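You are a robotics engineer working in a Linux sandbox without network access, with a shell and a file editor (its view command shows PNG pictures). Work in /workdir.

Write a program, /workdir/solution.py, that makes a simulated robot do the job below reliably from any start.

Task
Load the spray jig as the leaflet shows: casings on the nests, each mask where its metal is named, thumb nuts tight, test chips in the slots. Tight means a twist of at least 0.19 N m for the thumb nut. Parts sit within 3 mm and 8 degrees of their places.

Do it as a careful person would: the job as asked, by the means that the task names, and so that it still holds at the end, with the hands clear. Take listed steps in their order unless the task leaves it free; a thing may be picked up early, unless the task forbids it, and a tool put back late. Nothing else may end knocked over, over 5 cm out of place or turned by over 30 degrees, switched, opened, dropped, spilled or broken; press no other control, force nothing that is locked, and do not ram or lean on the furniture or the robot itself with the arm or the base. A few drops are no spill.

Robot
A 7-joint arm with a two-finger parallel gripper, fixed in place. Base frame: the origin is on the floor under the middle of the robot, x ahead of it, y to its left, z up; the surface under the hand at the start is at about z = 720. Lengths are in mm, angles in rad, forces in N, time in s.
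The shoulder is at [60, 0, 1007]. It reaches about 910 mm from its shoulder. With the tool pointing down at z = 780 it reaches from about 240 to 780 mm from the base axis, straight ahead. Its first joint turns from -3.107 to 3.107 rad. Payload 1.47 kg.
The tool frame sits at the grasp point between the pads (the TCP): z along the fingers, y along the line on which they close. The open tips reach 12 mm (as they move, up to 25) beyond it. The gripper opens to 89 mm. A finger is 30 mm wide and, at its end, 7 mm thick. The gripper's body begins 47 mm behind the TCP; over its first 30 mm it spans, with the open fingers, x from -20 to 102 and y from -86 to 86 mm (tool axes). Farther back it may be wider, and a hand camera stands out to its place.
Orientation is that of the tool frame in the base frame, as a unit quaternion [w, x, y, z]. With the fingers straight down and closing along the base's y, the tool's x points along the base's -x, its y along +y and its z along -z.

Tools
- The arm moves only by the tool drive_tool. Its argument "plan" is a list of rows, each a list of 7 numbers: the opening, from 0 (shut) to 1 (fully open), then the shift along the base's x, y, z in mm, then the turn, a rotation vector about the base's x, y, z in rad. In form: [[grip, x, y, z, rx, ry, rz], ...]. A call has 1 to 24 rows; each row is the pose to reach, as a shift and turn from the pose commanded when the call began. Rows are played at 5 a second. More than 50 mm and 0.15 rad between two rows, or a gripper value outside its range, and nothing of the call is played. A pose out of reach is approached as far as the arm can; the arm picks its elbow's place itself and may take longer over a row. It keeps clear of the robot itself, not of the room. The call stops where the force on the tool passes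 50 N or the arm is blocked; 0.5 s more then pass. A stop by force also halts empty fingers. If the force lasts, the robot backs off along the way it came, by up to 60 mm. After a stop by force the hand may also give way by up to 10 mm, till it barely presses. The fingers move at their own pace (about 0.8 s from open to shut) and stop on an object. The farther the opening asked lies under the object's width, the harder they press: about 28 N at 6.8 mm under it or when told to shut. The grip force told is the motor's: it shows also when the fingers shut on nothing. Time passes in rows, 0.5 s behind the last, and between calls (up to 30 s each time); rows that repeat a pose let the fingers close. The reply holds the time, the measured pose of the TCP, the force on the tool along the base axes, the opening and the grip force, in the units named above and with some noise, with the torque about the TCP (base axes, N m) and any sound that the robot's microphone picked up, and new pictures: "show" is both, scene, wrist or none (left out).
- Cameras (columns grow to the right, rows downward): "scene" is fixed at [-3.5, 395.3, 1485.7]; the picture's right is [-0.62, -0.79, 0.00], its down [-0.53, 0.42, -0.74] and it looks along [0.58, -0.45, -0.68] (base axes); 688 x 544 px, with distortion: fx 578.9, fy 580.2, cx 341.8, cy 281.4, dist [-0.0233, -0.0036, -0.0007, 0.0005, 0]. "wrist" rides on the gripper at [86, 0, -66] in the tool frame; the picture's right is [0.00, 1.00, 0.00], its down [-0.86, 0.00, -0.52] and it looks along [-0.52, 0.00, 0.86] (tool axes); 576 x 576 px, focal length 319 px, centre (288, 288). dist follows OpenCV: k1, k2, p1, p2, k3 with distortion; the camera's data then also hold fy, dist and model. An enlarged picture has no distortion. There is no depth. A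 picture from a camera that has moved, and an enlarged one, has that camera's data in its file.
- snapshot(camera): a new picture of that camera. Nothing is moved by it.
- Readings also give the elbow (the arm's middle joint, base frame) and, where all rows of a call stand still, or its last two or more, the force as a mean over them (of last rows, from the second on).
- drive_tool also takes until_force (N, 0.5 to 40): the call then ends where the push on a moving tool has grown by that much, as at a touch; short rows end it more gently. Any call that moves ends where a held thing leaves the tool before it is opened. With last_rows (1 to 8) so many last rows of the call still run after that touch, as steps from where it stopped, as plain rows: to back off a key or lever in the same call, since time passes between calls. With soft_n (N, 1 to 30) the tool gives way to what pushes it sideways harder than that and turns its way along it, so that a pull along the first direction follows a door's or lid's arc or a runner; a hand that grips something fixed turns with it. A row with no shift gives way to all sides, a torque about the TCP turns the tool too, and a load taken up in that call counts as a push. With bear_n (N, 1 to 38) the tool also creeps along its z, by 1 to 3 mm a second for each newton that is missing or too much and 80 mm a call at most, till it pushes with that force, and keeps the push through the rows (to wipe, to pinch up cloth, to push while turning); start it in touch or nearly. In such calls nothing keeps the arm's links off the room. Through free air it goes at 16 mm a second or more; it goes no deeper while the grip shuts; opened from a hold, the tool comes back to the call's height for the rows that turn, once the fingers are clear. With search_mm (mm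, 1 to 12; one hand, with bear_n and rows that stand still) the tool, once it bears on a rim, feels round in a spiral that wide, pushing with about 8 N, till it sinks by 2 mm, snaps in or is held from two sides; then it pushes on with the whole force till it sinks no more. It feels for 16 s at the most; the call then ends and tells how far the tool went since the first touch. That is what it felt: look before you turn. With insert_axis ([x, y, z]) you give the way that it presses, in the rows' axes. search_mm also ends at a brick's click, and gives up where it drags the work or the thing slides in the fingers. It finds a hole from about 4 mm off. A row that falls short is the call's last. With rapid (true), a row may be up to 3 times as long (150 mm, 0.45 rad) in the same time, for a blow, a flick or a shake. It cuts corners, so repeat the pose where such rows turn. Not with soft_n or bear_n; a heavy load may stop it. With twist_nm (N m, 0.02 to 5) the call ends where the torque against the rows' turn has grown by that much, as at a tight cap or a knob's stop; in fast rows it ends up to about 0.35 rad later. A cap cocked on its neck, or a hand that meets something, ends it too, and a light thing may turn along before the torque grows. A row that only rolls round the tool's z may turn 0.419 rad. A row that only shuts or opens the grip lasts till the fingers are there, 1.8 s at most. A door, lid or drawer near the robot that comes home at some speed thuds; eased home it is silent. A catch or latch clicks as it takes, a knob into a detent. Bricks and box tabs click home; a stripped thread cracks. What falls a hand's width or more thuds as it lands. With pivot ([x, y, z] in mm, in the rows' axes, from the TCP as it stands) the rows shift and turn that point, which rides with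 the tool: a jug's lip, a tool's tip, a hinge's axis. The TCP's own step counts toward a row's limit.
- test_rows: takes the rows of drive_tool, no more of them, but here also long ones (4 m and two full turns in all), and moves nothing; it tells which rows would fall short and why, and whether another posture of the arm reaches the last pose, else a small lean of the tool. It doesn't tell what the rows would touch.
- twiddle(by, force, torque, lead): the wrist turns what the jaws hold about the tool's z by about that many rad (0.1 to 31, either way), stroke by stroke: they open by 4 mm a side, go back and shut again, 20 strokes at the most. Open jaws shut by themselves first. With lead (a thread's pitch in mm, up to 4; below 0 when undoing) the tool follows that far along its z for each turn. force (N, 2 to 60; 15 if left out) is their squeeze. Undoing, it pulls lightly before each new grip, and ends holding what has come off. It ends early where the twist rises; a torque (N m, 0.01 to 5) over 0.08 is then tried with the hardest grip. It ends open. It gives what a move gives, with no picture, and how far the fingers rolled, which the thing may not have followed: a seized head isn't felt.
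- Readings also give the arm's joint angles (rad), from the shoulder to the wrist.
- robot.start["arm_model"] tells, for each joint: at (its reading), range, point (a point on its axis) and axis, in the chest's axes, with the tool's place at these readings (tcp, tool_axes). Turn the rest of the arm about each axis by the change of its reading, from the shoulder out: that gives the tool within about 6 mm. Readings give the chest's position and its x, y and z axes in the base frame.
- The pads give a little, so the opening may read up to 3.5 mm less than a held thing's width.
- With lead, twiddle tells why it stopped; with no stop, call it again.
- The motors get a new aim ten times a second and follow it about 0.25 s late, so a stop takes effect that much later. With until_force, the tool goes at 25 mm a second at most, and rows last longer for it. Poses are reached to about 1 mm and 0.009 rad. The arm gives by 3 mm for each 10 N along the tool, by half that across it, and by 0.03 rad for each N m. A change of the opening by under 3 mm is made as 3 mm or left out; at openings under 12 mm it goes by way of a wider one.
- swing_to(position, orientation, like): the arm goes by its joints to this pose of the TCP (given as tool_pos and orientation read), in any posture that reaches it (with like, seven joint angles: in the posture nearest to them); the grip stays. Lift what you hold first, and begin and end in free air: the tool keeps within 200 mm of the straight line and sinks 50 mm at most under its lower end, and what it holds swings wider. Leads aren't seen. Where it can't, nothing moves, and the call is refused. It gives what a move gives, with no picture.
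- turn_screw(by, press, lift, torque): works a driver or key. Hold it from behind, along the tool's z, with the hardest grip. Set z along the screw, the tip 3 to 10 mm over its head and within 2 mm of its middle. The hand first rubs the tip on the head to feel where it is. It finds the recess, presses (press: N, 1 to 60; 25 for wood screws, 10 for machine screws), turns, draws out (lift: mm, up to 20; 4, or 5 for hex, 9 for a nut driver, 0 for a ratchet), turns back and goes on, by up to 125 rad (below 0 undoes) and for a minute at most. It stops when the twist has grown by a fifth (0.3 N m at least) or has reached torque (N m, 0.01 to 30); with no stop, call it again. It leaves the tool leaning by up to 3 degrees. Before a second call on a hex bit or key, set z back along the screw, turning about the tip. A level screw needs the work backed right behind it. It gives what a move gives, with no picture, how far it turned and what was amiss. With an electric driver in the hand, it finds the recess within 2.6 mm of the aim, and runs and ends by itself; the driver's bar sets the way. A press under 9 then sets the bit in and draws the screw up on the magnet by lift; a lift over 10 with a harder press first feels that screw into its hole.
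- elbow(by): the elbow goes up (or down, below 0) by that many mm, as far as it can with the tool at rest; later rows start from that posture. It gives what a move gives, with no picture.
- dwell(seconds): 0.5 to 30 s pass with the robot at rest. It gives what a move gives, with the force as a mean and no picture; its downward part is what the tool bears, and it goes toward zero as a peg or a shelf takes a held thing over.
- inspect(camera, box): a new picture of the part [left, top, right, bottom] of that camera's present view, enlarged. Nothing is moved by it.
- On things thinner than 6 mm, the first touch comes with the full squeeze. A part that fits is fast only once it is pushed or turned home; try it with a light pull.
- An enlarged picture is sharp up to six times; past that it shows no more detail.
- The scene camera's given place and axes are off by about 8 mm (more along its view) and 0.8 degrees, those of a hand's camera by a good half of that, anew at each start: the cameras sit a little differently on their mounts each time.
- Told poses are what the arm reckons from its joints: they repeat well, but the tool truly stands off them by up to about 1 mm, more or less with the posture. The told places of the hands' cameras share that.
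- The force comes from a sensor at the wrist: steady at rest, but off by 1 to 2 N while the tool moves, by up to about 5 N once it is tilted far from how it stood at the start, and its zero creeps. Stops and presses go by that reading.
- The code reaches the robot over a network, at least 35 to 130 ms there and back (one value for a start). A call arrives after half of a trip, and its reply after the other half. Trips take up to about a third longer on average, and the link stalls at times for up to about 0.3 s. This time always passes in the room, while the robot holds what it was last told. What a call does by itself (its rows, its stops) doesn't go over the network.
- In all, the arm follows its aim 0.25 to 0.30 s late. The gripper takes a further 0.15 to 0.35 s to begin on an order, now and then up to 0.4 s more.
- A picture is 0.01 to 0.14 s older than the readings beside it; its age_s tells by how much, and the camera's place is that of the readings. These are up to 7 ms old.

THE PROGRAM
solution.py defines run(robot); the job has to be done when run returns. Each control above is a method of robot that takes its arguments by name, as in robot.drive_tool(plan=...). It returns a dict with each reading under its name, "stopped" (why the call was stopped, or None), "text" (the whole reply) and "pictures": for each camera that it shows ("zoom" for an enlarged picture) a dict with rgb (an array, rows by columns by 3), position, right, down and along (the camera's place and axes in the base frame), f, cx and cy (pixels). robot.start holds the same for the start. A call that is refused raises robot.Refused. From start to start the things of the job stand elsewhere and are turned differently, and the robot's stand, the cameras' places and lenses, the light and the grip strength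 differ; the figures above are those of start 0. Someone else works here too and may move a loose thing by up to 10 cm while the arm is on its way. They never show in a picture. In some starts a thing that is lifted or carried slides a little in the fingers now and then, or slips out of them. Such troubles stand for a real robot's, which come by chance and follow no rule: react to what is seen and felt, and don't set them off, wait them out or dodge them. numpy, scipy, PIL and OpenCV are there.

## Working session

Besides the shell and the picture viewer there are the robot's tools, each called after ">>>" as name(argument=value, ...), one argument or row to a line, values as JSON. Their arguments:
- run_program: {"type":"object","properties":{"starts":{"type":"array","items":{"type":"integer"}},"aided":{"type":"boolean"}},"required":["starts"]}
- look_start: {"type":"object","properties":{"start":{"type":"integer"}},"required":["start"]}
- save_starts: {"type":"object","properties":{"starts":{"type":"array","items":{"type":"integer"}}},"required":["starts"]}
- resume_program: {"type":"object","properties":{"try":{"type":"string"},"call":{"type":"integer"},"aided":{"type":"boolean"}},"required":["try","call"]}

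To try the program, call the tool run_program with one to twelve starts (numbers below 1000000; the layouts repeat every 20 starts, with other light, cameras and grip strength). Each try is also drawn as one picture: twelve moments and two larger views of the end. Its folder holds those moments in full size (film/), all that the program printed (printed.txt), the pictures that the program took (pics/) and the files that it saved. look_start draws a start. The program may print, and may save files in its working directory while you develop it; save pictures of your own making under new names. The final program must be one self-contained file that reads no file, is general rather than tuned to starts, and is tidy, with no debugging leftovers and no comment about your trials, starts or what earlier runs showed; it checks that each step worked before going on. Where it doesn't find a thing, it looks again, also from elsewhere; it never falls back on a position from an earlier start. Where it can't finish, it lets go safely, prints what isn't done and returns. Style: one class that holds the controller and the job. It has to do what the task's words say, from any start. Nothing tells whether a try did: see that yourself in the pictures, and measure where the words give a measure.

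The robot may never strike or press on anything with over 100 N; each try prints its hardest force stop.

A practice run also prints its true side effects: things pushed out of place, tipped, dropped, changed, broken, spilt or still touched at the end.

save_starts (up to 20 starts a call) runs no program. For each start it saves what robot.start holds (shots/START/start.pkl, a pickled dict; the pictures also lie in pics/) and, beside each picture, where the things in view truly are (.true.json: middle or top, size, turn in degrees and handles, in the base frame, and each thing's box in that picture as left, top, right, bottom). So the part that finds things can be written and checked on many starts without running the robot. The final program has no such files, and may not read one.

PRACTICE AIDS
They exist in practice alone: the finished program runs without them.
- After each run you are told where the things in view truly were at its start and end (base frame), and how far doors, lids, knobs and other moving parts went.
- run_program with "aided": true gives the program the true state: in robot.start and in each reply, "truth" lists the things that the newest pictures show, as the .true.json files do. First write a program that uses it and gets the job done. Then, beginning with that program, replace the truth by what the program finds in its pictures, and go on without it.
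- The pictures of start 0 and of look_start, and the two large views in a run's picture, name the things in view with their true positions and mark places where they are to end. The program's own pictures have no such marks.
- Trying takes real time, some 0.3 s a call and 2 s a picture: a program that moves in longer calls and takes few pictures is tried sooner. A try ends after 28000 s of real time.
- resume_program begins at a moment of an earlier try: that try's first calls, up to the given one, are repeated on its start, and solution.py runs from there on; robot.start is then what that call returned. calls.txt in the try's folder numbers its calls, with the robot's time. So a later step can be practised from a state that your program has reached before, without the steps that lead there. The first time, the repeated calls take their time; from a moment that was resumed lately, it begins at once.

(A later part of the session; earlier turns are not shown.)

```bash
cd /workdir; sed -n 1,420p work/vis.py
```

```text
"""Load the spray jig in the leaflet's order: casings, masks, thumb nuts, test chips.

Things are found by matching their outlines in the hand camera's pictures. Poses are
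4 x 4 matrices; lengths are in mm, angles in rad.
"""
from itertools import permutations, product
from types import SimpleNamespace

import cv2
import numpy as np
from numpy.linalg import inv, norm
from scipy.spatial.transform import Rotation

X, Y, Z = np.eye(3)


# ---------------------------------------------------------------- geometry

def pose(shift=(0, 0, 0), turn=(0, 0, 0)):
    matrix = np.eye(4)
    matrix[:3, :3] = cv2.Rodrigues(np.array(turn, float))[0]
    matrix[:3, 3] = shift
    return matrix


def frame(origin, y, z):
    """The pose whose z axis lies along z and whose y axis is nearest to y."""
    z = unit(z)
    x = unit(np.cross(y, z))
    matrix = pose(origin)
    matrix[:3, :3] = np.column_stack([x, np.cross(z, x), z])
    return matrix


def unit(vectors):
    return vectors / (norm(vectors, axis=-1, keepdims=True) + 1e-12)


def apply(matrix, points):
    return np.asarray(points, float) @ matrix[:3, :3].T + matrix[:3, 3]


def turn_of(matrix):
    return Rotation.from_matrix(matrix[:3, :3]).as_rotvec()


def nudged(matrix, shift=(0, 0, 0), turn=(0, 0, 0)):
    """The pose shifted, and turned about its own origin, along the outer axes."""
    result = pose(turn=turn) @ matrix
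    result[:3, 3] = matrix[:3, 3] + shift
    return result


def arc(centre, radius, z, start=0, stop=345, count=24):
    angles = np.radians(np.linspace(start, stop, count))
    return np.column_stack([centre[0] + radius * np.cos(angles),
                            centre[1] + radius * np.sin(angles), np.full(count, z)])


def rectangle(centre, half_x, half_y, z):
    signs = ((1, 1), (-1, 1), (-1, -1), (1, -1))
    return np.array([[centre[0] + i * half_x, centre[1] + j * half_y, z] for i, j in signs], float)


def block(centre, half_x, half_y, bottom, top):
    return np.vstack([rectangle(centre, half_x, half_y, z) for z in (bottom, top)])


def lattice(low, high, spacing):
    """Points that fill the box between two corners."""
    sides = [np.linspace(a, b, int(np.ceil((b - a) / spacing)) + 1) for a, b in zip(low, high)]
    return np.array(list(product(*sides)))


def wrapped(angle):
    return (angle + np.pi) % (2 * np.pi) - np.pi


# ---------------------------------------------------------------- the things

def shape(name, solids, marks=(), **traits):
    """Convex solids, and marks: loops on them, each with the side from which it shows."""
    points = np.vstack(solids)
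    return SimpleNamespace(name=name, solids=solids, marks=marks, points=points,
                           radius=norm(points, axis=1).max(), **traits)


def grip(centre, heading, width, length):
    """The jaws close on centre along a level heading; the wall there is so long along z."""
    axis = np.array([np.cos(heading), np.sin(heading), 0])
    return SimpleNamespace(axis=axis, width=width, centre=np.array(centre, float),
                           wall=centre + np.linspace(-0.5, 0.5, 21)[:, None] * length * Z, length=length)


def casing_ring(inset, z):
    return np.vstack([arc((13.5, 0), 4 - inset, z, -60, 60, 7),
                      arc((-8.5, 7), 9 - inset, z, 60, 180, 7),
                      arc((-8.5, -7), 9 - inset, z, 180, 300, 7)])


def mask_shape(metal, colour):
    marks = [(rectangle((0, 0), 51.7, 26.85, 11), Z), (arc((0, 0), 3.6, 11), Z),
             (rectangle((0, 0), 49.5, 24.5, -11), -Z)]
    return shape(metal + " mask", [block((0, 0), 51.7, 26.85, -11, 11)], marks, colour=colour,
                 grips=[grip((0, 0, 2), np.pi / 2, 54, 17)], turns=spins(2), rests=[-Z, X, -X])


def spins(count):
    return [pose(turn=2 * np.pi * i / count * Z) for i in range(count)]


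# colour: logs of the brightness, of red to green and of blue to green, each against the mat's,
# and how far the brightness may stray. turns: those that leave the part looking the same.
# rests: the directions that may face the ground when it is set down, the right one first.
CASING = shape(
    "casing",
    [np.vstack([casing_ring(*level) for level in ((0, -7.5), (0, 3.35), (1, 6.25), (3.3, 7.5))])],
    [(casing_ring(2, -7.5), -Z)], colour=(0.45, 0.25, 0.12, 0.3),
    grips=[grip((-5.5, 1.8 * side, -2), -side * np.pi / 3, 30.1, 10) for side in (1, -1)]
    + [grip((0.3, -4.8 * side, -2), side * np.pi / 6, 35.5, 7) for side in (1, -1)]
    + [grip((-8.5, 0, -2), np.pi / 2, 32, 8)],
    turns=spins(1), rests=[-Z, -X, np.array([0.5, 0.866, 0]), np.array([0.5, -0.866, 0])])
MASKS = [mask_shape("copper", (0, 0.67, -0.17, 0.8)), mask_shape("brass", (0.1, 0.35, -0.45, 0.8)),
         mask_shape("steel", (0.1, 0.22, 0.13, 0.8))]
NUT = shape(
    "thumb nut",
    [np.vstack([arc((0, 0), *level) for level in ((8, -8), (12.7, -3), (12.7, 6.8), (11.9, 8))])],
    [(arc((0, 0), radius, z), np.sign(z) * Z) for radius, z in ((3.3, 8), (11.9, 8), (3.3, -8), (8, -8))],
    colour=(-1.0, 0.24, 0.14, 0.5),
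    grips=[grip((0, 0, 2), heading, 26, 10) for heading in np.arange(12) * np.pi / 12],
    turns=spins(24), rests=[-Z, *arc((0, 0), 1, 0)])
CHIP = shape(
    "test chip", [block((0, 0), 12, 1.5, -20, 20)], colour=(0.3, 0.24, 0.12, 0.5),
    grips=[grip((0, 0, z), 0, 24, 15) for z in (12, -12)],
    turns=[pose(turn=np.pi * axis) for axis in (0 * Z, Z, X, Y)], rests=[Y, -Y])
CHIP_HEAD = shape("test chip", [block((0, 0), 12, 1.5, -5, 20)])
HOLDER = shape("chip holder", [block((0, 0), 50, 12, -9, 9)], [(rectangle((0, 0), 50, 12, 9), Z)],
               colour=(0.4, 0.27, 0.09, 0.35), turns=spins(2))
STAGES = ("casing", "mask", "nut", "chip")

STATIONS = (-85, 0, 85)
SLOTS = (-137.2, 137.2)
LABEL_X = -60.15


def jig_shape():
    """The jig stands on the mat, its origin under the middle stud and its y along the row."""
    solids, marks = [block((-4.8, 0), 62, 149, 0, 10.2)], []
    for y in STATIONS:
        solids.append(block((0, y), 49.2, 24.2, 10.2, 13.1))
        corner = arc((19.55, 6.95), 5.3, 24.5, 60, 180, 7)
        nest = np.vstack([(42, 0, 24.5), corner, corner[::-1] * (1, -1, 1)])
        marks += [nest * (side, 1, 1) + y * Y for side in (1, -1)]
        marks += [rectangle((LABEL_X, y), 6.3, 25.2, 10.2), arc((0, y), 2.25, 39)]
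    for y in SLOTS:
        marks += [rectangle((0, y), 18, 8, 25.7), rectangle((0, y), 12.26, 1.63, 25.7)]
    return shape("jig", solids, [(loop, Z) for loop in marks])


JIG = jig_shape()


def reach_of_tips(opening):
    """How far the finger tips stand beyond the TCP; they swing on links as they open."""
    return np.sqrt(55 ** 2 - (opening / 2 - 9) ** 2) - 30.04


def finger_sections(opening):
    """A finger's thickness from its tip to the palm, as (z, thickness) in the tool's axes."""
    tip = reach_of_tips(opening)
    return (tip, 7), (tip - 32, 13), (tip - 44, 26), (-47, 55 - opening / 6.4)


def hand_solids(opening):
    """The fingers and the palm, as far as they block the camera's view."""
    finger = np.vstack([rectangle((0, (opening + thick) / 2), 15, thick / 2, z)
                        for z, thick in finger_sections(opening)])
    links = [finger[first:first + 8] * (1, side, 1) for side in (1, -1) for first in (0, 4, 8)]
    return links + [rectangle((0, 0), 32, 40, -47)]


def hand_points(opening):
    """Points all over the hand, its camera and the wrist, for keeping clear of things."""
    levels, thicknesses = np.array(finger_sections(opening))[::-1].T
    finger = np.vstack([
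        lattice((-15, opening / 2, z), (15, opening / 2 + np.interp(z, levels, thicknesses), z), spacing)
        for z, spacing in zip(levels[-1] - (0, 4, 10, 20, 32, 44, 56), (4, 4, 5, 5, 6, 8, 10))])
    body = [lattice((-21, -86, -77), (21, 86, -47), 16), lattice((30, -28, -77), (106, 28, -47), 16)]
    wrist = [arc((0, 0), 48, z, 0, 330, 12) for z in range(-250, -80, 30)]
    return np.vstack([finger, finger * (1, -1, 1), *body, *wrist])


def resting(kind, down, yaw, spot):
    """The pose of a thing that stands on the spot with its direction down facing the ground."""
    matrix = pose(turn=yaw * Z) @ frame((0, 0, 0), Y if abs(down[1]) < 0.8 else Z, -down).T
    return nudged(matrix, spot - apply(matrix, kind.points)[:, 2].min() * Z)


def yaws(kind, step=0.175):
    """Headings that together show every look of a thing that stands upright."""
    return [0] if kind is NUT else np.arange(0, 2 * np.pi / min(len(kind.turns), 2), step)


def all_ways(kind, spot):
    """Poses of a thing on the spot, lying every which way."""
    downs = [-Z, Z] + [down for z in np.sin(np.arange(-3, 4) * np.pi / 8)
                       for down in arc((0, 0), np.sqrt(1 - z * z), z, 0, 330, 12)[:1 if kind is NUT else None]]
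    return [resting(kind, down, yaw, spot) for down in downs for yaw in np.arange(24) * np.pi / 12]


def misfit(kind, actual, wanted):
    """How far apart two poses of a thing are: the distance, and the least turn between them."""
    if kind is NUT:
        turn = np.arccos(np.clip(actual[:3, 2] @ wanted[:3, 2], -1, 1))
    else:
        turn = min(norm(turn_of(inv(wanted @ same) @ actual)) for same in kind.turns)
    return norm(actual[:3, 3] - wanted[:3, 3]), turn


# ---------------------------------------------------------------- pictures

def make_view(picture, camera):
    rgb = cv2.GaussianBlur(picture["rgb"].astype(np.float32), (0, 0), 0.8)
    red, green, blue = cv2.split(rgb)
    tones = np.dstack([0.3 * red + 0.59 * green + 0.11 * blue, 2.5 * (red - green), 2 * (blue - green)])
    return SimpleNamespace(rgb=rgb, tones=tones, camera=camera, f=picture["f"],
                           centre=np.array([picture["cx"], picture["cy"]]) - 0.5,
                           clear=np.ones(rgb.shape[:2], np.uint8))


def pixels(view, points):
    """Where points given in the camera's axes show."""
    return view.f * points[..., :2] / np.maximum(points[..., 2:], 1) + view.centre


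def project(view, points):
    return pixels(view, apply(inv(view.camera), points))


def onto_level(view, uv, z):
    """The points at height z that these pixels show."""
    uv = np.atleast_2d(uv)
    rays = np.column_stack([(uv - view.centre) / view.f, np.ones(len(uv))]) @ view.camera[:3, :3].T
    return view.camera[:3, 3] + rays * (z - view.camera[2, 3]) / rays[:, 2:]


def sample(image, uv, border=cv2.BORDER_REPLICATE):
    return cv2.remap(image, uv.astype(np.float32), None, cv2.INTER_LINEAR, borderMode=border)


def covered(view, solids, margin=0):
    """The pixels that these convex solids (base frame) cover."""
    image = np.zeros(view.clear.shape, np.uint8)
    for solid in solids:
        uv = np.clip(project(view, solid), -4000, 4000).round().astype(np.int32)
        cv2.fillConvexPoly(image, cv2.convexHull(uv), 1)
    return cv2.dilate(image, np.ones((2 * margin + 1,) * 2, np.uint8)) > 0


def without(view, solids):
    """The same view, blind to where these solids show."""
    return SimpleNamespace(**{**vars(view), "clear": view.clear * ~covered(view, solids, 3)})


def greens(view):
    red, green, blue = cv2.split(view.rgb)
    return (green ** 2 > 1.25 * red * blue) & (green > 1.05 * red + 2) & (green < 1.8 * red) & (green > blue)


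def colours(view):
    """Each pixel's colour against the mat's, which takes out the light and the camera's cast."""
    if not hasattr(view, "colours"):
        logs = np.log(view.rgb + 2)
        mat = greens(view)
        logs -= np.median(logs[mat] if mat.any() else logs[0], axis=0)
        view.colours = np.dstack([logs[..., 1], logs[..., 0] - logs[..., 1], logs[..., 2] - logs[..., 1]])
    return view.colours


def colour_gap(colour, wanted):
    return norm((colour - np.array(wanted[:3], np.float32)) / (wanted[3], 0.11, 0.11), axis=-1)


def colour_of(view, solids):
    inside = covered(view, solids) & (view.clear > 0)
    return np.median(colours(view)[inside], axis=0) if inside.any() else np.zeros(3)


def outline(kind, eye, spacing):
    """Points and tangents along the edges of a thing, seen from eye (in the thing's axes)."""
    gaze = unit(-eye)
    across = unit(np.cross(gaze, (0.31, 0.95, 0.04)))
    basis = np.column_stack([across, np.cross(gaze, across), gaze])
    loops = [loop for loop, side in kind.marks if unit(eye - loop[0]) @ side > 0.3]
    for solid in kind.solids:
        seen = (solid - eye) @ basis
        flat = (1000 * seen[:, :2] / seen[:, 2:]).astype(np.float32)
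        loops.append(solid[cv2.convexHull(flat, returnPoints=False)[:, 0]])
    starts = np.vstack(loops)
    runs = np.vstack([np.roll(loop, -1, axis=0) for loop in loops]) - starts
    lengths = norm(runs @ basis[:, :2], axis=1) + 1e-9
    ends = np.cumsum(lengths)
    steps = np.arange(min(spacing, ends[-1]) / 2, ends[-1], spacing)
    edge = np.searchsorted(ends, steps)
    share = 1 - (ends[edge] - steps) / lengths[edge]
    return starts[edge] + runs[edge] * share[:, None], unit(runs[edge])


def find_edges(view, uv, along, reach):
    """Look across each outline point for the nearest clear edge: offset in pixels, contrast."""
    across = along[:, ::-1] * (-1, 1)
    steps = np.arange(-np.ceil(reach) - 1.5, np.ceil(reach) + 1.6, 0.5)
    grid = uv[:, None] + across[:, None] * steps[:, None]
    profile = sum(sample(view.tones, grid + side * along[:, None]) for side in (-1.5, 0, 1.5)) / 3
    slope = norm(profile[:, 2:] - profile[:, :-2], axis=2)
    left, middle, right, steps = slope[:, :-2], slope[:, 1:-1], slope[:, 2:], steps[2:-2]
    contrast = middle / (profile[:, 2:-2, 0] + 25)
    merit = np.sqrt(contrast) * (middle > left) * (middle >= right) * np.exp(-0.7 * (steps / reach) ** 2)
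    best = np.arange(len(uv)), merit.argmax(axis=1)
    bend = np.minimum(left[best] - 2 * middle[best] + right[best], -1e-6)
    offset = steps[best[1]] + np.clip(0.25 * (left[best] - right[best]) / bend, -0.25, 0.25)
    return offset, contrast[best] * (merit[best] > 0)


def observe(view, kind, placed, reach):
    """Pair the outline of a thing (pose in the camera's axes) with edges up to reach mm away."""
    points, tangents = outline(kind, inv(placed)[:3, 3], np.clip(kind.radius / 18, 1.2, 3))
    seen = apply(placed, points)
    uv = pixels(view, seen)
    along = unit(pixels(view, apply(placed, points + 0.1 * tangents)) - uv)
    pixel = max(np.median(seen[:, 2]), 30) / view.f
    offset, contrast = find_edges(view, uv, along, max(1.5, reach / pixel))
    across = along[:, ::-1] * (-1, 1)
    clear = sample(view.clear, uv[None], cv2.BORDER_CONSTANT)[0] > 0
    return SimpleNamespace(points=points, across=across, uv=uv + across * offset[:, None], pixel=pixel,
                           gap=offset * pixel, clear=clear,
                           weight=clear * np.clip(contrast / 0.03 - 0.6, 0, 1))


def adjust(views, kind, placing, spread, reach):
    """Find the values, each about 0 +- spread, with which placing(index, values) lays the
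    outline on the edges in the views. Also gives the share of the outline that is borne out."""
    spread = np.array(spread, float)
    free = np.flatnonzero(spread)
    values = np.zeros(len(spread))
    for span in np.geomspace(reach, 0.6, 6):
        found = [observe(view, kind, placing(i, values), span) for i, view in enumerate(views)]

        def gaps(trial):
            return np.concatenate([
                ((pixels(view, apply(placing(i, trial), seen.points)) - seen.uv) * seen.across).sum(axis=1)
                * seen.pixel for i, (view, seen) in enumerate(zip(views, found))])

        gap = gaps(values)
        slopes = np.column_stack([gaps(values + step) - gap for step in np.diag(spread / 1000)[free]]) * 1000
        trust = np.concatenate([seen.weight / (0.1 + 0.5 * seen.pixel) ** 2 for seen in found])
        change = np.zeros(len(free))
        for _ in range(4):
            weighted = slopes.T * (trust / (1 + ((gap + slopes @ change) / (0.35 * span)) ** 2))
            change = -np.linalg.solve(weighted @ slopes + np.eye(len(free)),
                                      weighted @ gap + values[free] / spread[free])
        values[free] += change * spread[free]
    found = [observe(view, kind, placing(i, values), 0.6) for i, view in enumerate(views)]
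    agreed = sum((seen.weight * np.exp(-(seen.gap / (0.6 + 0.7 * seen.pixel)) ** 4)).sum() for seen in found)
    return values, agreed / sum(max(seen.clear.sum(), 0.6 * len(seen.clear)) for seen in found)


def refine(views, kind, start, spread, reach=2.5, axes=np.eye(4)):
    """The best pose near start, and its score. The spread holds three shifts and three turns."""
    inverses = [inv(view.camera) for view in views]

    def moved(values):
        return nudged(start, axes[:3, :3] @ values[:3], axes[:3, :3] @ values[3:])

    values, score = adjust(views, kind, lambda i, values: inverses[i] @ moved(values), spread, reach)
    return moved(values), score


def scan(view, kind, guesses, reach, normal=Z):
    """Slide each of the guessed poses, which lie close together, by up to reach across the
    view. Gives (score, pose), best first; the poses stay in their planes about the normal."""
    eye, middle = view.camera[:3, 3], guesses[0][:3, 3]
    gaze = frame(eye, view.camera[:3, 1], middle - eye)
    pixel = min(kind.radius / 17, 3.5)
    focal = norm(middle - eye) / pixel
    slide, body = int(reach / pixel) + 1, int(1.2 * kind.radius / pixel) + 2
    size = 2 * (slide + body) + 1
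    fine = int(np.clip(np.ceil(view.f / focal), 1, 6))
    steps = ((np.arange(size * fine) + 0.5) / fine - size / 2) / focal
    rays = np.dstack([*np.meshgrid(steps, steps), np.ones((size * fine,) * 2)])
    uv = pixels(view, 1000 * rays @ (inv(view.camera) @ gaze)[:3, :3].T)
    patch = cv2.resize(sample(view.tones, uv), (size, size), interpolation=cv2.INTER_AREA)
    clear = sample(view.clear, uv[fine // 2::fine, fine // 2::fine], cv2.BORDER_CONSTANT) > 0

    slope = cv2.Sobel(patch, -1, 1, 0) + 1j * cv2.Sobel(patch, -1, 0, 1)
    edge = (slope ** 2).sum(axis=2) / (8 * (patch[..., 0] + 25)) ** 2
    edge /= np.abs(edge) + 0.035 ** 2
    ways = np.exp(-2j * np.pi * np.arange(12) / 12)[:, None, None]
    merit = np.where(clear, np.clip((edge * ways).real * 1.5 - 0.4, 0, 1), 0.3).astype(np.float32)
    windows = np.lib.stride_tricks.sliding_window_view(merit, (2 * slide + 1,) * 2, axis=(1, 2))

    results, to_gaze = [], inv(gaze)
    for guess in guesses:
        points, tangents = outline(kind, apply(inv(guess), eye), 2 * pixel)
        here, ahead = (seen[:, :2] / seen[:, 2:] * focal for seen in
                       (apply(to_gaze @ guess, points + step * tangents) for step in (0, 0.1)))
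        way = np.round(np.arctan2(*(ahead - here).T[::-1]) * 12 / np.pi + 6).astype(int) % 12
        column, row = np.clip(here.round().astype(int) + body, 0, 2 * body).T
        scores = windows[way, row, column].mean(axis=0)
        row, column = np.unravel_index(scores.argmax(), scores.shape)
        ray = apply(to_gaze, guess[:3, 3])
        ray = gaze[:3, :3] @ (ray / ray[2] + np.array([column - slide, row - slide, 0]) / focal)
        place = eye + ray * ((guess[:3, 3] - eye) @ normal) / (ray @ normal)
        results.append((scores.max(), nudged(guess, place - guess[:3, 3])))
    return sorted(results, key=lambda result: -result[0])
```

```bash
cd /workdir; sed -n 1,430p work/ctl.py
```

```text
# ---------------------------------------------------------------- the robot at work

FULL_OPENING = 89.0
ROOM_TO_GRIP = 10.0      # how much wider than a part the jaws open
WRIST_BACK = 247.0       # from the TCP to the middle of the wrist
WRIST_REACH = 700.0      # from the shoulder to the wrist
MAT_THICKNESS = 8.0
CELL = 2.0               # of the height map
TIGHT = 0.19             # N m
MOST_MISHAPS = 25


def heading_of(tool):
    """The level direction in which the hand's camera stands out."""
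    return np.arctan2(tool[..., 0, 1], -tool[..., 1, 1])


def hand_pose(position, heading, lean):
    """Fingers down, then leaning so that the camera's side rises."""
    out = np.array([np.cos(heading), np.sin(heading), 0])
    return frame(position, np.cross(out, Z), np.sin(lean) * out - np.cos(lean) * Z)


def solids_of(thing):
    return [apply(thing.pose, solid) for solid in thing.kind.solids]


def pose_of(seat):
    return seat.base.pose @ seat.offset if seat.base else seat.offset


def make_seat(kind, base, offset, depth=0.0):
    """A place for a part, on the jig or the holder, or (with no base) on the mat. The part is
    guided over the last depth mm of its way down."""
    return SimpleNamespace(kind=kind, base=base, offset=offset, depth=depth, done=False)


class JigLoader:
    """Finds the jig and the parts, and moves the parts onto it one by one.

    A step that goes wrong raises RuntimeError; the job then takes stock and tries again.
    """

    def __init__(self, robot):
        self.robot = robot
        self.reading = robot.start
        self.aim = self.tool
        self.opening = FULL_OPENING
        self.shoulder = np.array(robot.start["chest position"]) + 60 * X
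        self.mount = inv(self.tool) @ self.told_camera(robot.start["pictures"]["wrist"])
        self.level = 720.0 + MAT_THICKNESS
        self.mat = None
        self.jig = self.holder = None
        self.seats, self.holder_seats, self.parts = [], [], []
        self.held = None
        self.astray = None
        self.mishaps = 0
        self.random = np.random.default_rng(0)

    # ------------------------------------------------------------ the job

    def run(self):
        try:
            self.set_up()
            for stage in STAGES:
                self.do_stage(stage)
        except Exception as trouble:
            print("Giving up:", trouble)
        self.finish()

    def set_up(self):
        self.find_mat()
        self.find_jig()
        self.take_stock()

    def do_stage(self, stage):
        while True:
            try:
                seats = [seat for seat in self.seats if seat.kind.name.endswith(stage) and not seat.done]
                if seats:
                    self.do_step(seats)
                elif self.stage_holds(stage):
                    return
            except (RuntimeError, self.robot.Refused) as trouble:
                print("Trying again:", trouble)
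                self.mishaps += 1
                if self.mishaps > MOST_MISHAPS:
                    raise
                self.astray = self.astray or SimpleNamespace(kind=None)

    def do_step(self, seats):
        if self.astray:
            self.recover()
            return
        for seat in seats:
            if self.part_on(seat):
                self.screw_down(self.part_on(seat))
                return
        loose = [part for part in self.parts
                 if any(seat.kind is part.kind for seat in seats) and not self.is_loaded(part)]
        if not loose:
            raise RuntimeError(f"no {seats[0].kind.name} is in sight")
        part = min(loose, key=lambda part: norm(part.pose[:2, 3] - self.jig.pose[:2, 3])
                   + self.random.uniform(0, 5 * self.mishaps))
        plan = self.plan(part, [seat for seat in seats if seat.kind is part.kind])
        self.pick(part, plan)
        self.put(plan.seat, plan.turn)

    def is_loaded(self, part):
        return part.seat is not None and part.seat.base is self.jig

    def part_on(self, seat):
        return next((part for part in self.parts if part.seat is seat), None)

    def stage_holds(self, stage):
        """Check from above that every part of the stage still sits in its place."""
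        if self.astray:
            self.recover()
        view = self.look_at(self.jig.pose[:3, 3], 250, lean=0.45)
        self.follow(self.jig, view)
        for part in self.parts:
            if part.kind.name.endswith(stage) and self.is_loaded(part) and not self.sits(part, view):
                self.lose(part, f"a {part.kind.name} is off its place")
        return True

    def lose(self, part, reason):
        """Forget a part, note where to look for it, and break off the present step."""
        if part.seat:
            part.seat.done = False
        self.parts = [other for other in self.parts if other is not part]
        self.astray = part
        raise RuntimeError(reason)

    def recover(self):
        self.free_hand()
        lost, self.astray = self.astray, None
        if not (lost.kind and self.search_near(lost.kind, lost.pose[:3, 3], 55)):
            self.take_stock()

    def free_hand(self):
        """Set down whatever is held, and get the open hand up and clear."""
        if self.held:
            self.set_aside()
        self.jaws(min(max(self.opening, self.reading["opening"] + 6), FULL_OPENING))
        self.move(nudged(self.aim, max(0, self.level + 95 - self.aim[2, 3]) * Z), 20)

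    def finish(self):
        try:
            self.free_hand()
            if self.jig:
                self.travel(self.viewpoint(self.jig.pose[:3, 3], 330))
        except (RuntimeError, self.robot.Refused) as trouble:
            print("The hand could not be cleared:", trouble)
        missing = [seat.kind.name for seat in self.seats if not seat.done]
        if missing or not self.seats:
            print("Not done:", ", ".join(missing) or "anything")
        else:
            print("The jig is loaded.")

    # ------------------------------------------------------------ moving

    @property
    def tool(self):
        w, x, y, z = self.reading["orientation"]
        return pose(self.reading["tool_pos"], Rotation.from_quat([x, y, z, w]).as_rotvec())

    def drive(self, poses, **options):
        """Play the poses as rows. Tells whether the tool got to the last of them."""
        for first in range(0, len(poses), 20):
            batch = poses[first:first + 20]
            rows = [[self.opening / FULL_OPENING, *(goal - self.aim)[:3, 3].tolist(),
                     *turn_of(goal @ inv(self.aim)).tolist()] for goal in batch]
            self.reading = self.robot.drive_tool(plan=rows, **options)
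            miss, twist = (self.tool - batch[-1])[:3, 3], turn_of(self.tool @ inv(batch[-1]))
            arrived = not self.reading["stopped"] and norm(miss) < 5 and norm(twist) < 0.05
            self.aim = nudged(batch[-1], 0.25 * miss, 0.25 * twist) if arrived else self.tool
            self.check_held()
            if not arrived:
                return False
        return True

    def check_held(self):
        if self.held and self.reading["opening"] < self.held.width - 5.5:
            part, inside, self.held = self.held.part, self.held.inside, None
            part.pose = self.tool @ inside
            self.lose(part, f"the {part.kind.name} slipped out of the fingers")

    def blend(self, start, goal):
        """The poses on the way to goal, by share; the wrist turns the way it has room for."""
        swing = wrapped(self.bearing(goal) - self.bearing(start))
        spin = wrapped(heading_of(goal) - heading_of(start))
        roll = self.reading["joint angles"][6] + wrapped(
            self.bearing(start) - self.bearing(self.aim) - heading_of(start) + heading_of(self.aim))
        if abs(spin) > 0.3:
            spin = min((spin + extra for extra in (0, 2 * np.pi, -2 * np.pi)),
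                       key=lambda spin: abs(roll + swing - spin))
        tilt = turn_of(pose(turn=-spin * Z) @ goal @ inv(start))
        shift = (goal - start)[:3, 3]

        def at(share):
            return nudged(nudged(start, share * shift, share * tilt), turn=share * spin * Z)

        return at, abs(spin) + norm(tilt)

    def bearing(self, tool):
        wrist = tool[..., :3, 3] - WRIST_BACK * tool[..., :3, 2]
        return np.arctan2(wrist[..., 1], wrist[..., 0] - self.shoulder[0])

    def rows_to(self, goal, step):
        at, turn = self.blend(self.aim, goal)
        count = int(max(norm((goal - self.aim)[:3, 3]) / step, turn / 0.135)) + 1
        return [at((row + 1) / count) for row in range(count)]

    def move(self, goal, step=40):
        if not self.drive(self.rows_to(goal, step) + [goal]):
            raise RuntimeError(self.reading["stopped"] or "the arm fell short of a pose")

    def feel_to(self, goal, step=2.0):
        """Move slowly till something is touched. Tells how far from the goal the tool ended."""
        self.drive(self.rows_to(goal, step), until_force=4)
        return norm((self.tool - goal)[:3, 3])

    def jaws(self, opening):
        self.opening = float(opening)
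        self.drive([self.aim] * 2)

    def strain(self, tools):
        """How awkward tool poses are for the arm; infinite where it cannot take them."""
        wrist = tools[..., :3, 3] - WRIST_BACK * tools[..., :3, 2]
        stretch = norm(wrist - self.shoulder, axis=-1)
        tilt = np.arccos(np.clip(-tools[..., 2, 2], -1, 1))
        roll = np.abs(wrapped(heading_of(tools) - self.bearing(tools)))
        cost = tilt * (1 + tilt) + 4 * np.abs(tools[..., 2, 1]) + 0.15 * roll ** 2
        cost += np.maximum(stretch - WRIST_REACH + 15, 0) / 50
        return np.where((stretch < WRIST_REACH) & (stretch > 280) & (roll < 2.6) & (tilt < 1.3), cost, np.inf)

    def height_map(self, margin, but=None):
        """A function that gives the top of whatever stands within margin of points."""
        corner = self.mat.min(axis=0)[:2] - 300
        top = np.full(((self.mat.max(axis=0)[:2] + 300 - corner) / CELL).astype(int)[::-1],
                      self.level - MAT_THICKNESS, np.float32)
        things = [thing for thing in (self.jig, self.holder, *self.parts) if thing and thing is not but]
        bodies = [apply(thing.pose, body) for thing in things
                  for body in thing.kind.solids + [loop for loop, _ in thing.kind.marks]]
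        for body in [self.mat * (1, 1, 0) + self.level * Z] + sorted(bodies, key=lambda body: body[:, 2].max()):
            cells = ((body[:, :2] - corner) / CELL).round().astype(np.int32)
            cv2.fillConvexPoly(top, cv2.convexHull(cells), max(float(body[:, 2].max()), self.level))
        # The leaflet leans away behind the mat.
        behind = corner[0] + CELL * np.arange(top.shape[1]) - self.mat[:, 0].max() - 15
        top = np.maximum(top, self.level + np.minimum(2.5 * behind, 160).astype(np.float32))
        size = 2 * round(margin / CELL) + 1
        top = cv2.dilate(top, cv2.getStructuringElement(cv2.MORPH_ELLIPSE, (size, size)))

        def height(points):
            cells = np.clip(((points[..., :2] - corner) / CELL + 0.5).astype(int), 0, np.array(top.shape[::-1]) - 1)
            return top[cells[..., 1], cells[..., 0]]

        return height

    def lowest(self, tool, cloud, height):
        """The least height of the TCP at which the cloud, given in the tool's axes, is clear."""
        points = apply(tool, cloud)
        return tool[2, 3] + (height(points) - points[:, 2]).max()

    def travel(self, goal):
        """Take the empty hand to a pose, well over everything on the way."""
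        rows = self.rows_to(goal, 40)
        height, cloud = self.height_map(12), hand_points(self.opening)
        safe = max(self.lowest(row, cloud, height) for row in [self.aim] + rows) + 25
        for end in (self.aim, goal):
            if end[2, 3] < safe - 1:
                self.move(nudged(end, (safe - end[2, 3]) * Z))
        self.move(goal)

    def carry(self, goal):
        """Take the held part to just over the goal, round tall things rather than over them."""
        height = self.height_map(6, but=self.held.part)
        points = self.held.part.kind.points
        cloud = np.vstack([hand_points(self.held.width),
                           apply(self.held.inside, lattice(points.min(axis=0), points.max(axis=0), 9))])
        start = self.aim
        at, _ = self.blend(start, goal)

        def leg(first, last):
            count = int(max(norm((last - first)[:2, 3]) / 9, 10 * norm(turn_of(last @ inv(first))))) + 2
            way, _ = self.blend(first, last)
            tools = [way(share) for share in np.linspace(0, 1, count)]
            z = max(self.lowest(tool, cloud, height) for tool in tools) + 10
            reachable = all(norm(nudged(tool, (z - tool[2, 3]) * Z)[:3] @ (0, 0, -WRIST_BACK, 1) - self.shoulder)
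                            < WRIST_REACH + 3 for tool in tools[1:-1])
            drop = z + apply(last, cloud)[:, 2].min() - last[2, 3] - self.level
            cost = (norm((last - first)[:2, 3]) + 15) * (1 + (drop / 15) ** 2) + 1e6 * (not reachable)
            return SimpleNamespace(end=last, z=z, cost=cost)

        def detours(middle, share):
            return [nudged(at(share), (middle - at(share))[:3, 3] + offset)
                    for radius in (55, 90, 130) for offset in arc((0, 0), radius, 0, 0, 315, 8)]

        routes = [[leg(start, goal)]]
        exits = sorted((leg(start, via) for via in detours(start, 0.1)), key=lambda way: way.cost)[:6]
        for last in sorted((SimpleNamespace(via=via, way=leg(via, goal)) for via in detours(goal, 1)),
                           key=lambda entry: entry.way.cost)[:6]:
            routes.append([leg(start, last.via), last.way])
            routes += [[first, leg(first.end, last.via), last.way] for first in exits]
        for way in min(routes, key=lambda route: sum(way.cost for way in route)):
            for end, step in ((self.aim, 12), (way.end, 28)):
                self.move(nudged(end, (way.z - end[2, 3]) * Z), step)
        self.move(nudged(goal, (self.lowest(goal, cloud, height) + 8 - goal[2, 3]) * Z), 12)

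    # ------------------------------------------------------------ looking

    @staticmethod
    def told_camera(picture):
        return frame(picture["position"], np.array(picture["down"]), np.array(picture["along"]))

    def look(self, box=None):
        """A picture from the hand, or an enlarged part of it; the hand itself is blanked out."""
        if box is None:
            picture = self.robot.snapshot(camera="wrist")["pictures"]["wrist"]
        else:
            picture = self.robot.inspect(camera="wrist", box=box)["pictures"]["zoom"]
        view = make_view(picture, self.tool @ self.mount)
        view.tool = self.tool
        return view if box else without(view, [apply(self.tool, solid) for solid in hand_solids(self.reading["opening"])])

    def viewpoint(self, point, distance, heading=0.0, lean=0.3):
        """The tool's pose for looking at a point, or the nearest to it within reach."""
        tool = hand_pose((0, 0, 0), heading, lean)
        gaze = (tool @ self.mount)[:3, :3] @ unit(np.array([0, -0.24, 1]))
        tool[:3, 3] = point - distance * gaze - (tool @ self.mount)[:3, 3]
        tool[2, 3] = max(tool[2, 3], self.level + 100)
        while norm(tool[:3] @ (0, 0, -WRIST_BACK, 1) - self.shoulder) > WRIST_REACH - 10:
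            tool[:3, 3] += 5 * unit(self.shoulder - tool[:3, 3]) * (1, 1, 0)
        return tool

    def look_at(self, point, distance, heading=0.0, lean=0.3):
        self.travel(self.viewpoint(point, distance, heading, lean))
        return self.look()

    def mat_in(self, views):
        """The corners of the rectangle round the mat's green in these views."""
        points = []
        for view in views:
            green = cv2.morphologyEx(greens(view) * view.clear, cv2.MORPH_OPEN, np.ones((5, 5), np.uint8))
            count, labels, stats, _ = cv2.connectedComponentsWithStats(green)
            areas = stats[:, cv2.CC_STAT_AREA] * (np.arange(count) > 0)
            rows, columns = np.nonzero((areas > max(0.15 * areas.max(), 500))[labels])
            points.append(onto_level(view, np.column_stack([columns, rows]), self.level))
        points = np.vstack(points)[:, :2].astype(np.float32)
        points = points[norm(points, axis=1) < 1100]
        if len(points) < 500:
            return None
        return np.column_stack([cv2.boxPoints(cv2.minAreaRect(points)), np.full(4, self.level)])

    def find_mat(self):
        picture = self.robot.start["pictures"]["scene"]
        self.mat = self.mat_in([make_view(picture, self.told_camera(picture))])
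        if self.mat is None:
            # Take what lies within reach ahead, and let the hand's camera go over it.
            self.mat = rectangle((self.shoulder[0] + 520, 0), 200, 430, self.level)
        self.jaws(FULL_OPENING)
        self.move(self.viewpoint(self.mat.mean(axis=0), 330))

    def overview(self, shift=(0, 0, 0), lean=0.3):
        """Pictures from high over the mat, from one end of it to the other."""
        length = max((self.mat[1] - self.mat[0], self.mat[2] - self.mat[1]), key=norm)
        spots = [self.mat.mean(axis=0) + share * length + shift for share in (-0.29, 0, 0.29)]
        if norm(spots[0] - self.aim[:3, 3]) > norm(spots[-1] - self.aim[:3, 3]):
            spots.reverse()
        if self.opening < FULL_OPENING:
            self.jaws(FULL_OPENING)
        return [self.look_at(spot, 330, lean=lean) for spot in spots]

    def find_jig(self):
        """Find the jig, and use it to measure how the hand's camera truly sits on its mount."""
        for shift in (0 * X, -70 * X, 40 * X):
            views = self.overview(shift)
            best = SimpleNamespace(score=0)
            for view, rise in product(views, (-20, 0, 20)):
                spot = onto_level(view, view.centre * (1, 0.76), self.level + rise)[0]
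                _, guess = scan(view, JIG, [pose(spot, yaw * Z) for yaw in np.arange(0, np.pi, 0.06)], 150)[0]
                for turn in spins(2):
                    found, score = refine([view], JIG, guess @ turn, (10, 10, 15, 0.01, 0.01, 0.05), 6)
                    if score > best.score:
                        best = SimpleNamespace(score=score, pose=frame(found[:3, 3], found[:3, 1], Z), view=view)
            if best.score > 0.7 and self.calibrate(best.pose, best.view):
                for view in views:
                    view.camera = view.tool @ self.mount
                self.mat = self.mat_in(views)
                return
        raise RuntimeError("the jig was not found")

    def calibrate(self, jig, first_view):
        views = [first_view] + [self.look_at(jig[:3, 3], 215, heading, lean)
                                for heading, lean in ((-1.4, 0), (0, 0.55), (0, -0.2), (1.4, 0))]
        mount = self.mount

        def placing(index, values):
            camera = views[index].tool @ mount @ pose(values[4:7], values[7:])
            return inv(camera) @ nudged(jig, values[:3], values[3] * Z)

        for reach in (14, 6, 2):
            values, score = adjust(views, JIG, placing, (10, 10, 15, 0.03, 6, 6, 6, 0.012, 0.012, 0.012), reach)
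            jig, mount = nudged(jig, values[:3], values[3] * Z), mount @ pose(values[4:7], values[7:])
        if score < 0.75:
            return False
        self.mount, self.level = mount, jig[2, 3]
        self.jig = SimpleNamespace(kind=JIG, pose=jig)
        first_view.camera = first_view.tool @ mount
        self.lay_out_seats(first_view)
        return True

    def lay_out_seats(self, view):
        """Each station's label has the colour of the metal that it names."""
        labels = [colour_of(view, [apply(self.jig.pose, rectangle((LABEL_X, y), 5, 24, 10.2))]) for y in STATIONS]
        masks = min(permutations(MASKS), key=lambda order: sum(
            norm(label[1:] - mask.colour[1:3]) for label, mask in zip(labels, order)))
        for y, mask in zip(STATIONS, masks):
            self.seats += [make_seat(CASING, self.jig, turn @ pose((28, y * turn[1, 1], 22)), 10.5) for turn in spins(2)]
            self.seats += [make_seat(mask, self.jig, pose((0, y, 21)), 19),
                           make_seat(NUT, self.jig, pose((0, y, 45.5)), 1.5)]
        self.seats += [make_seat(CHIP, self.jig, pose((0, y, 32)), 13.7) for y in SLOTS]

    def follow(self, base, view):
        """Bring the pose of the jig or the holder, and of what sits on it, up to date."""
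        view = without(view, [solid for part in self.parts for solid in solids_of(part)])
        found, score = refine([view], base.kind, base.pose, (1.5, 1.5, 0.3, 0, 0, 0.008), 2.5)
        if score < 0.25:
```

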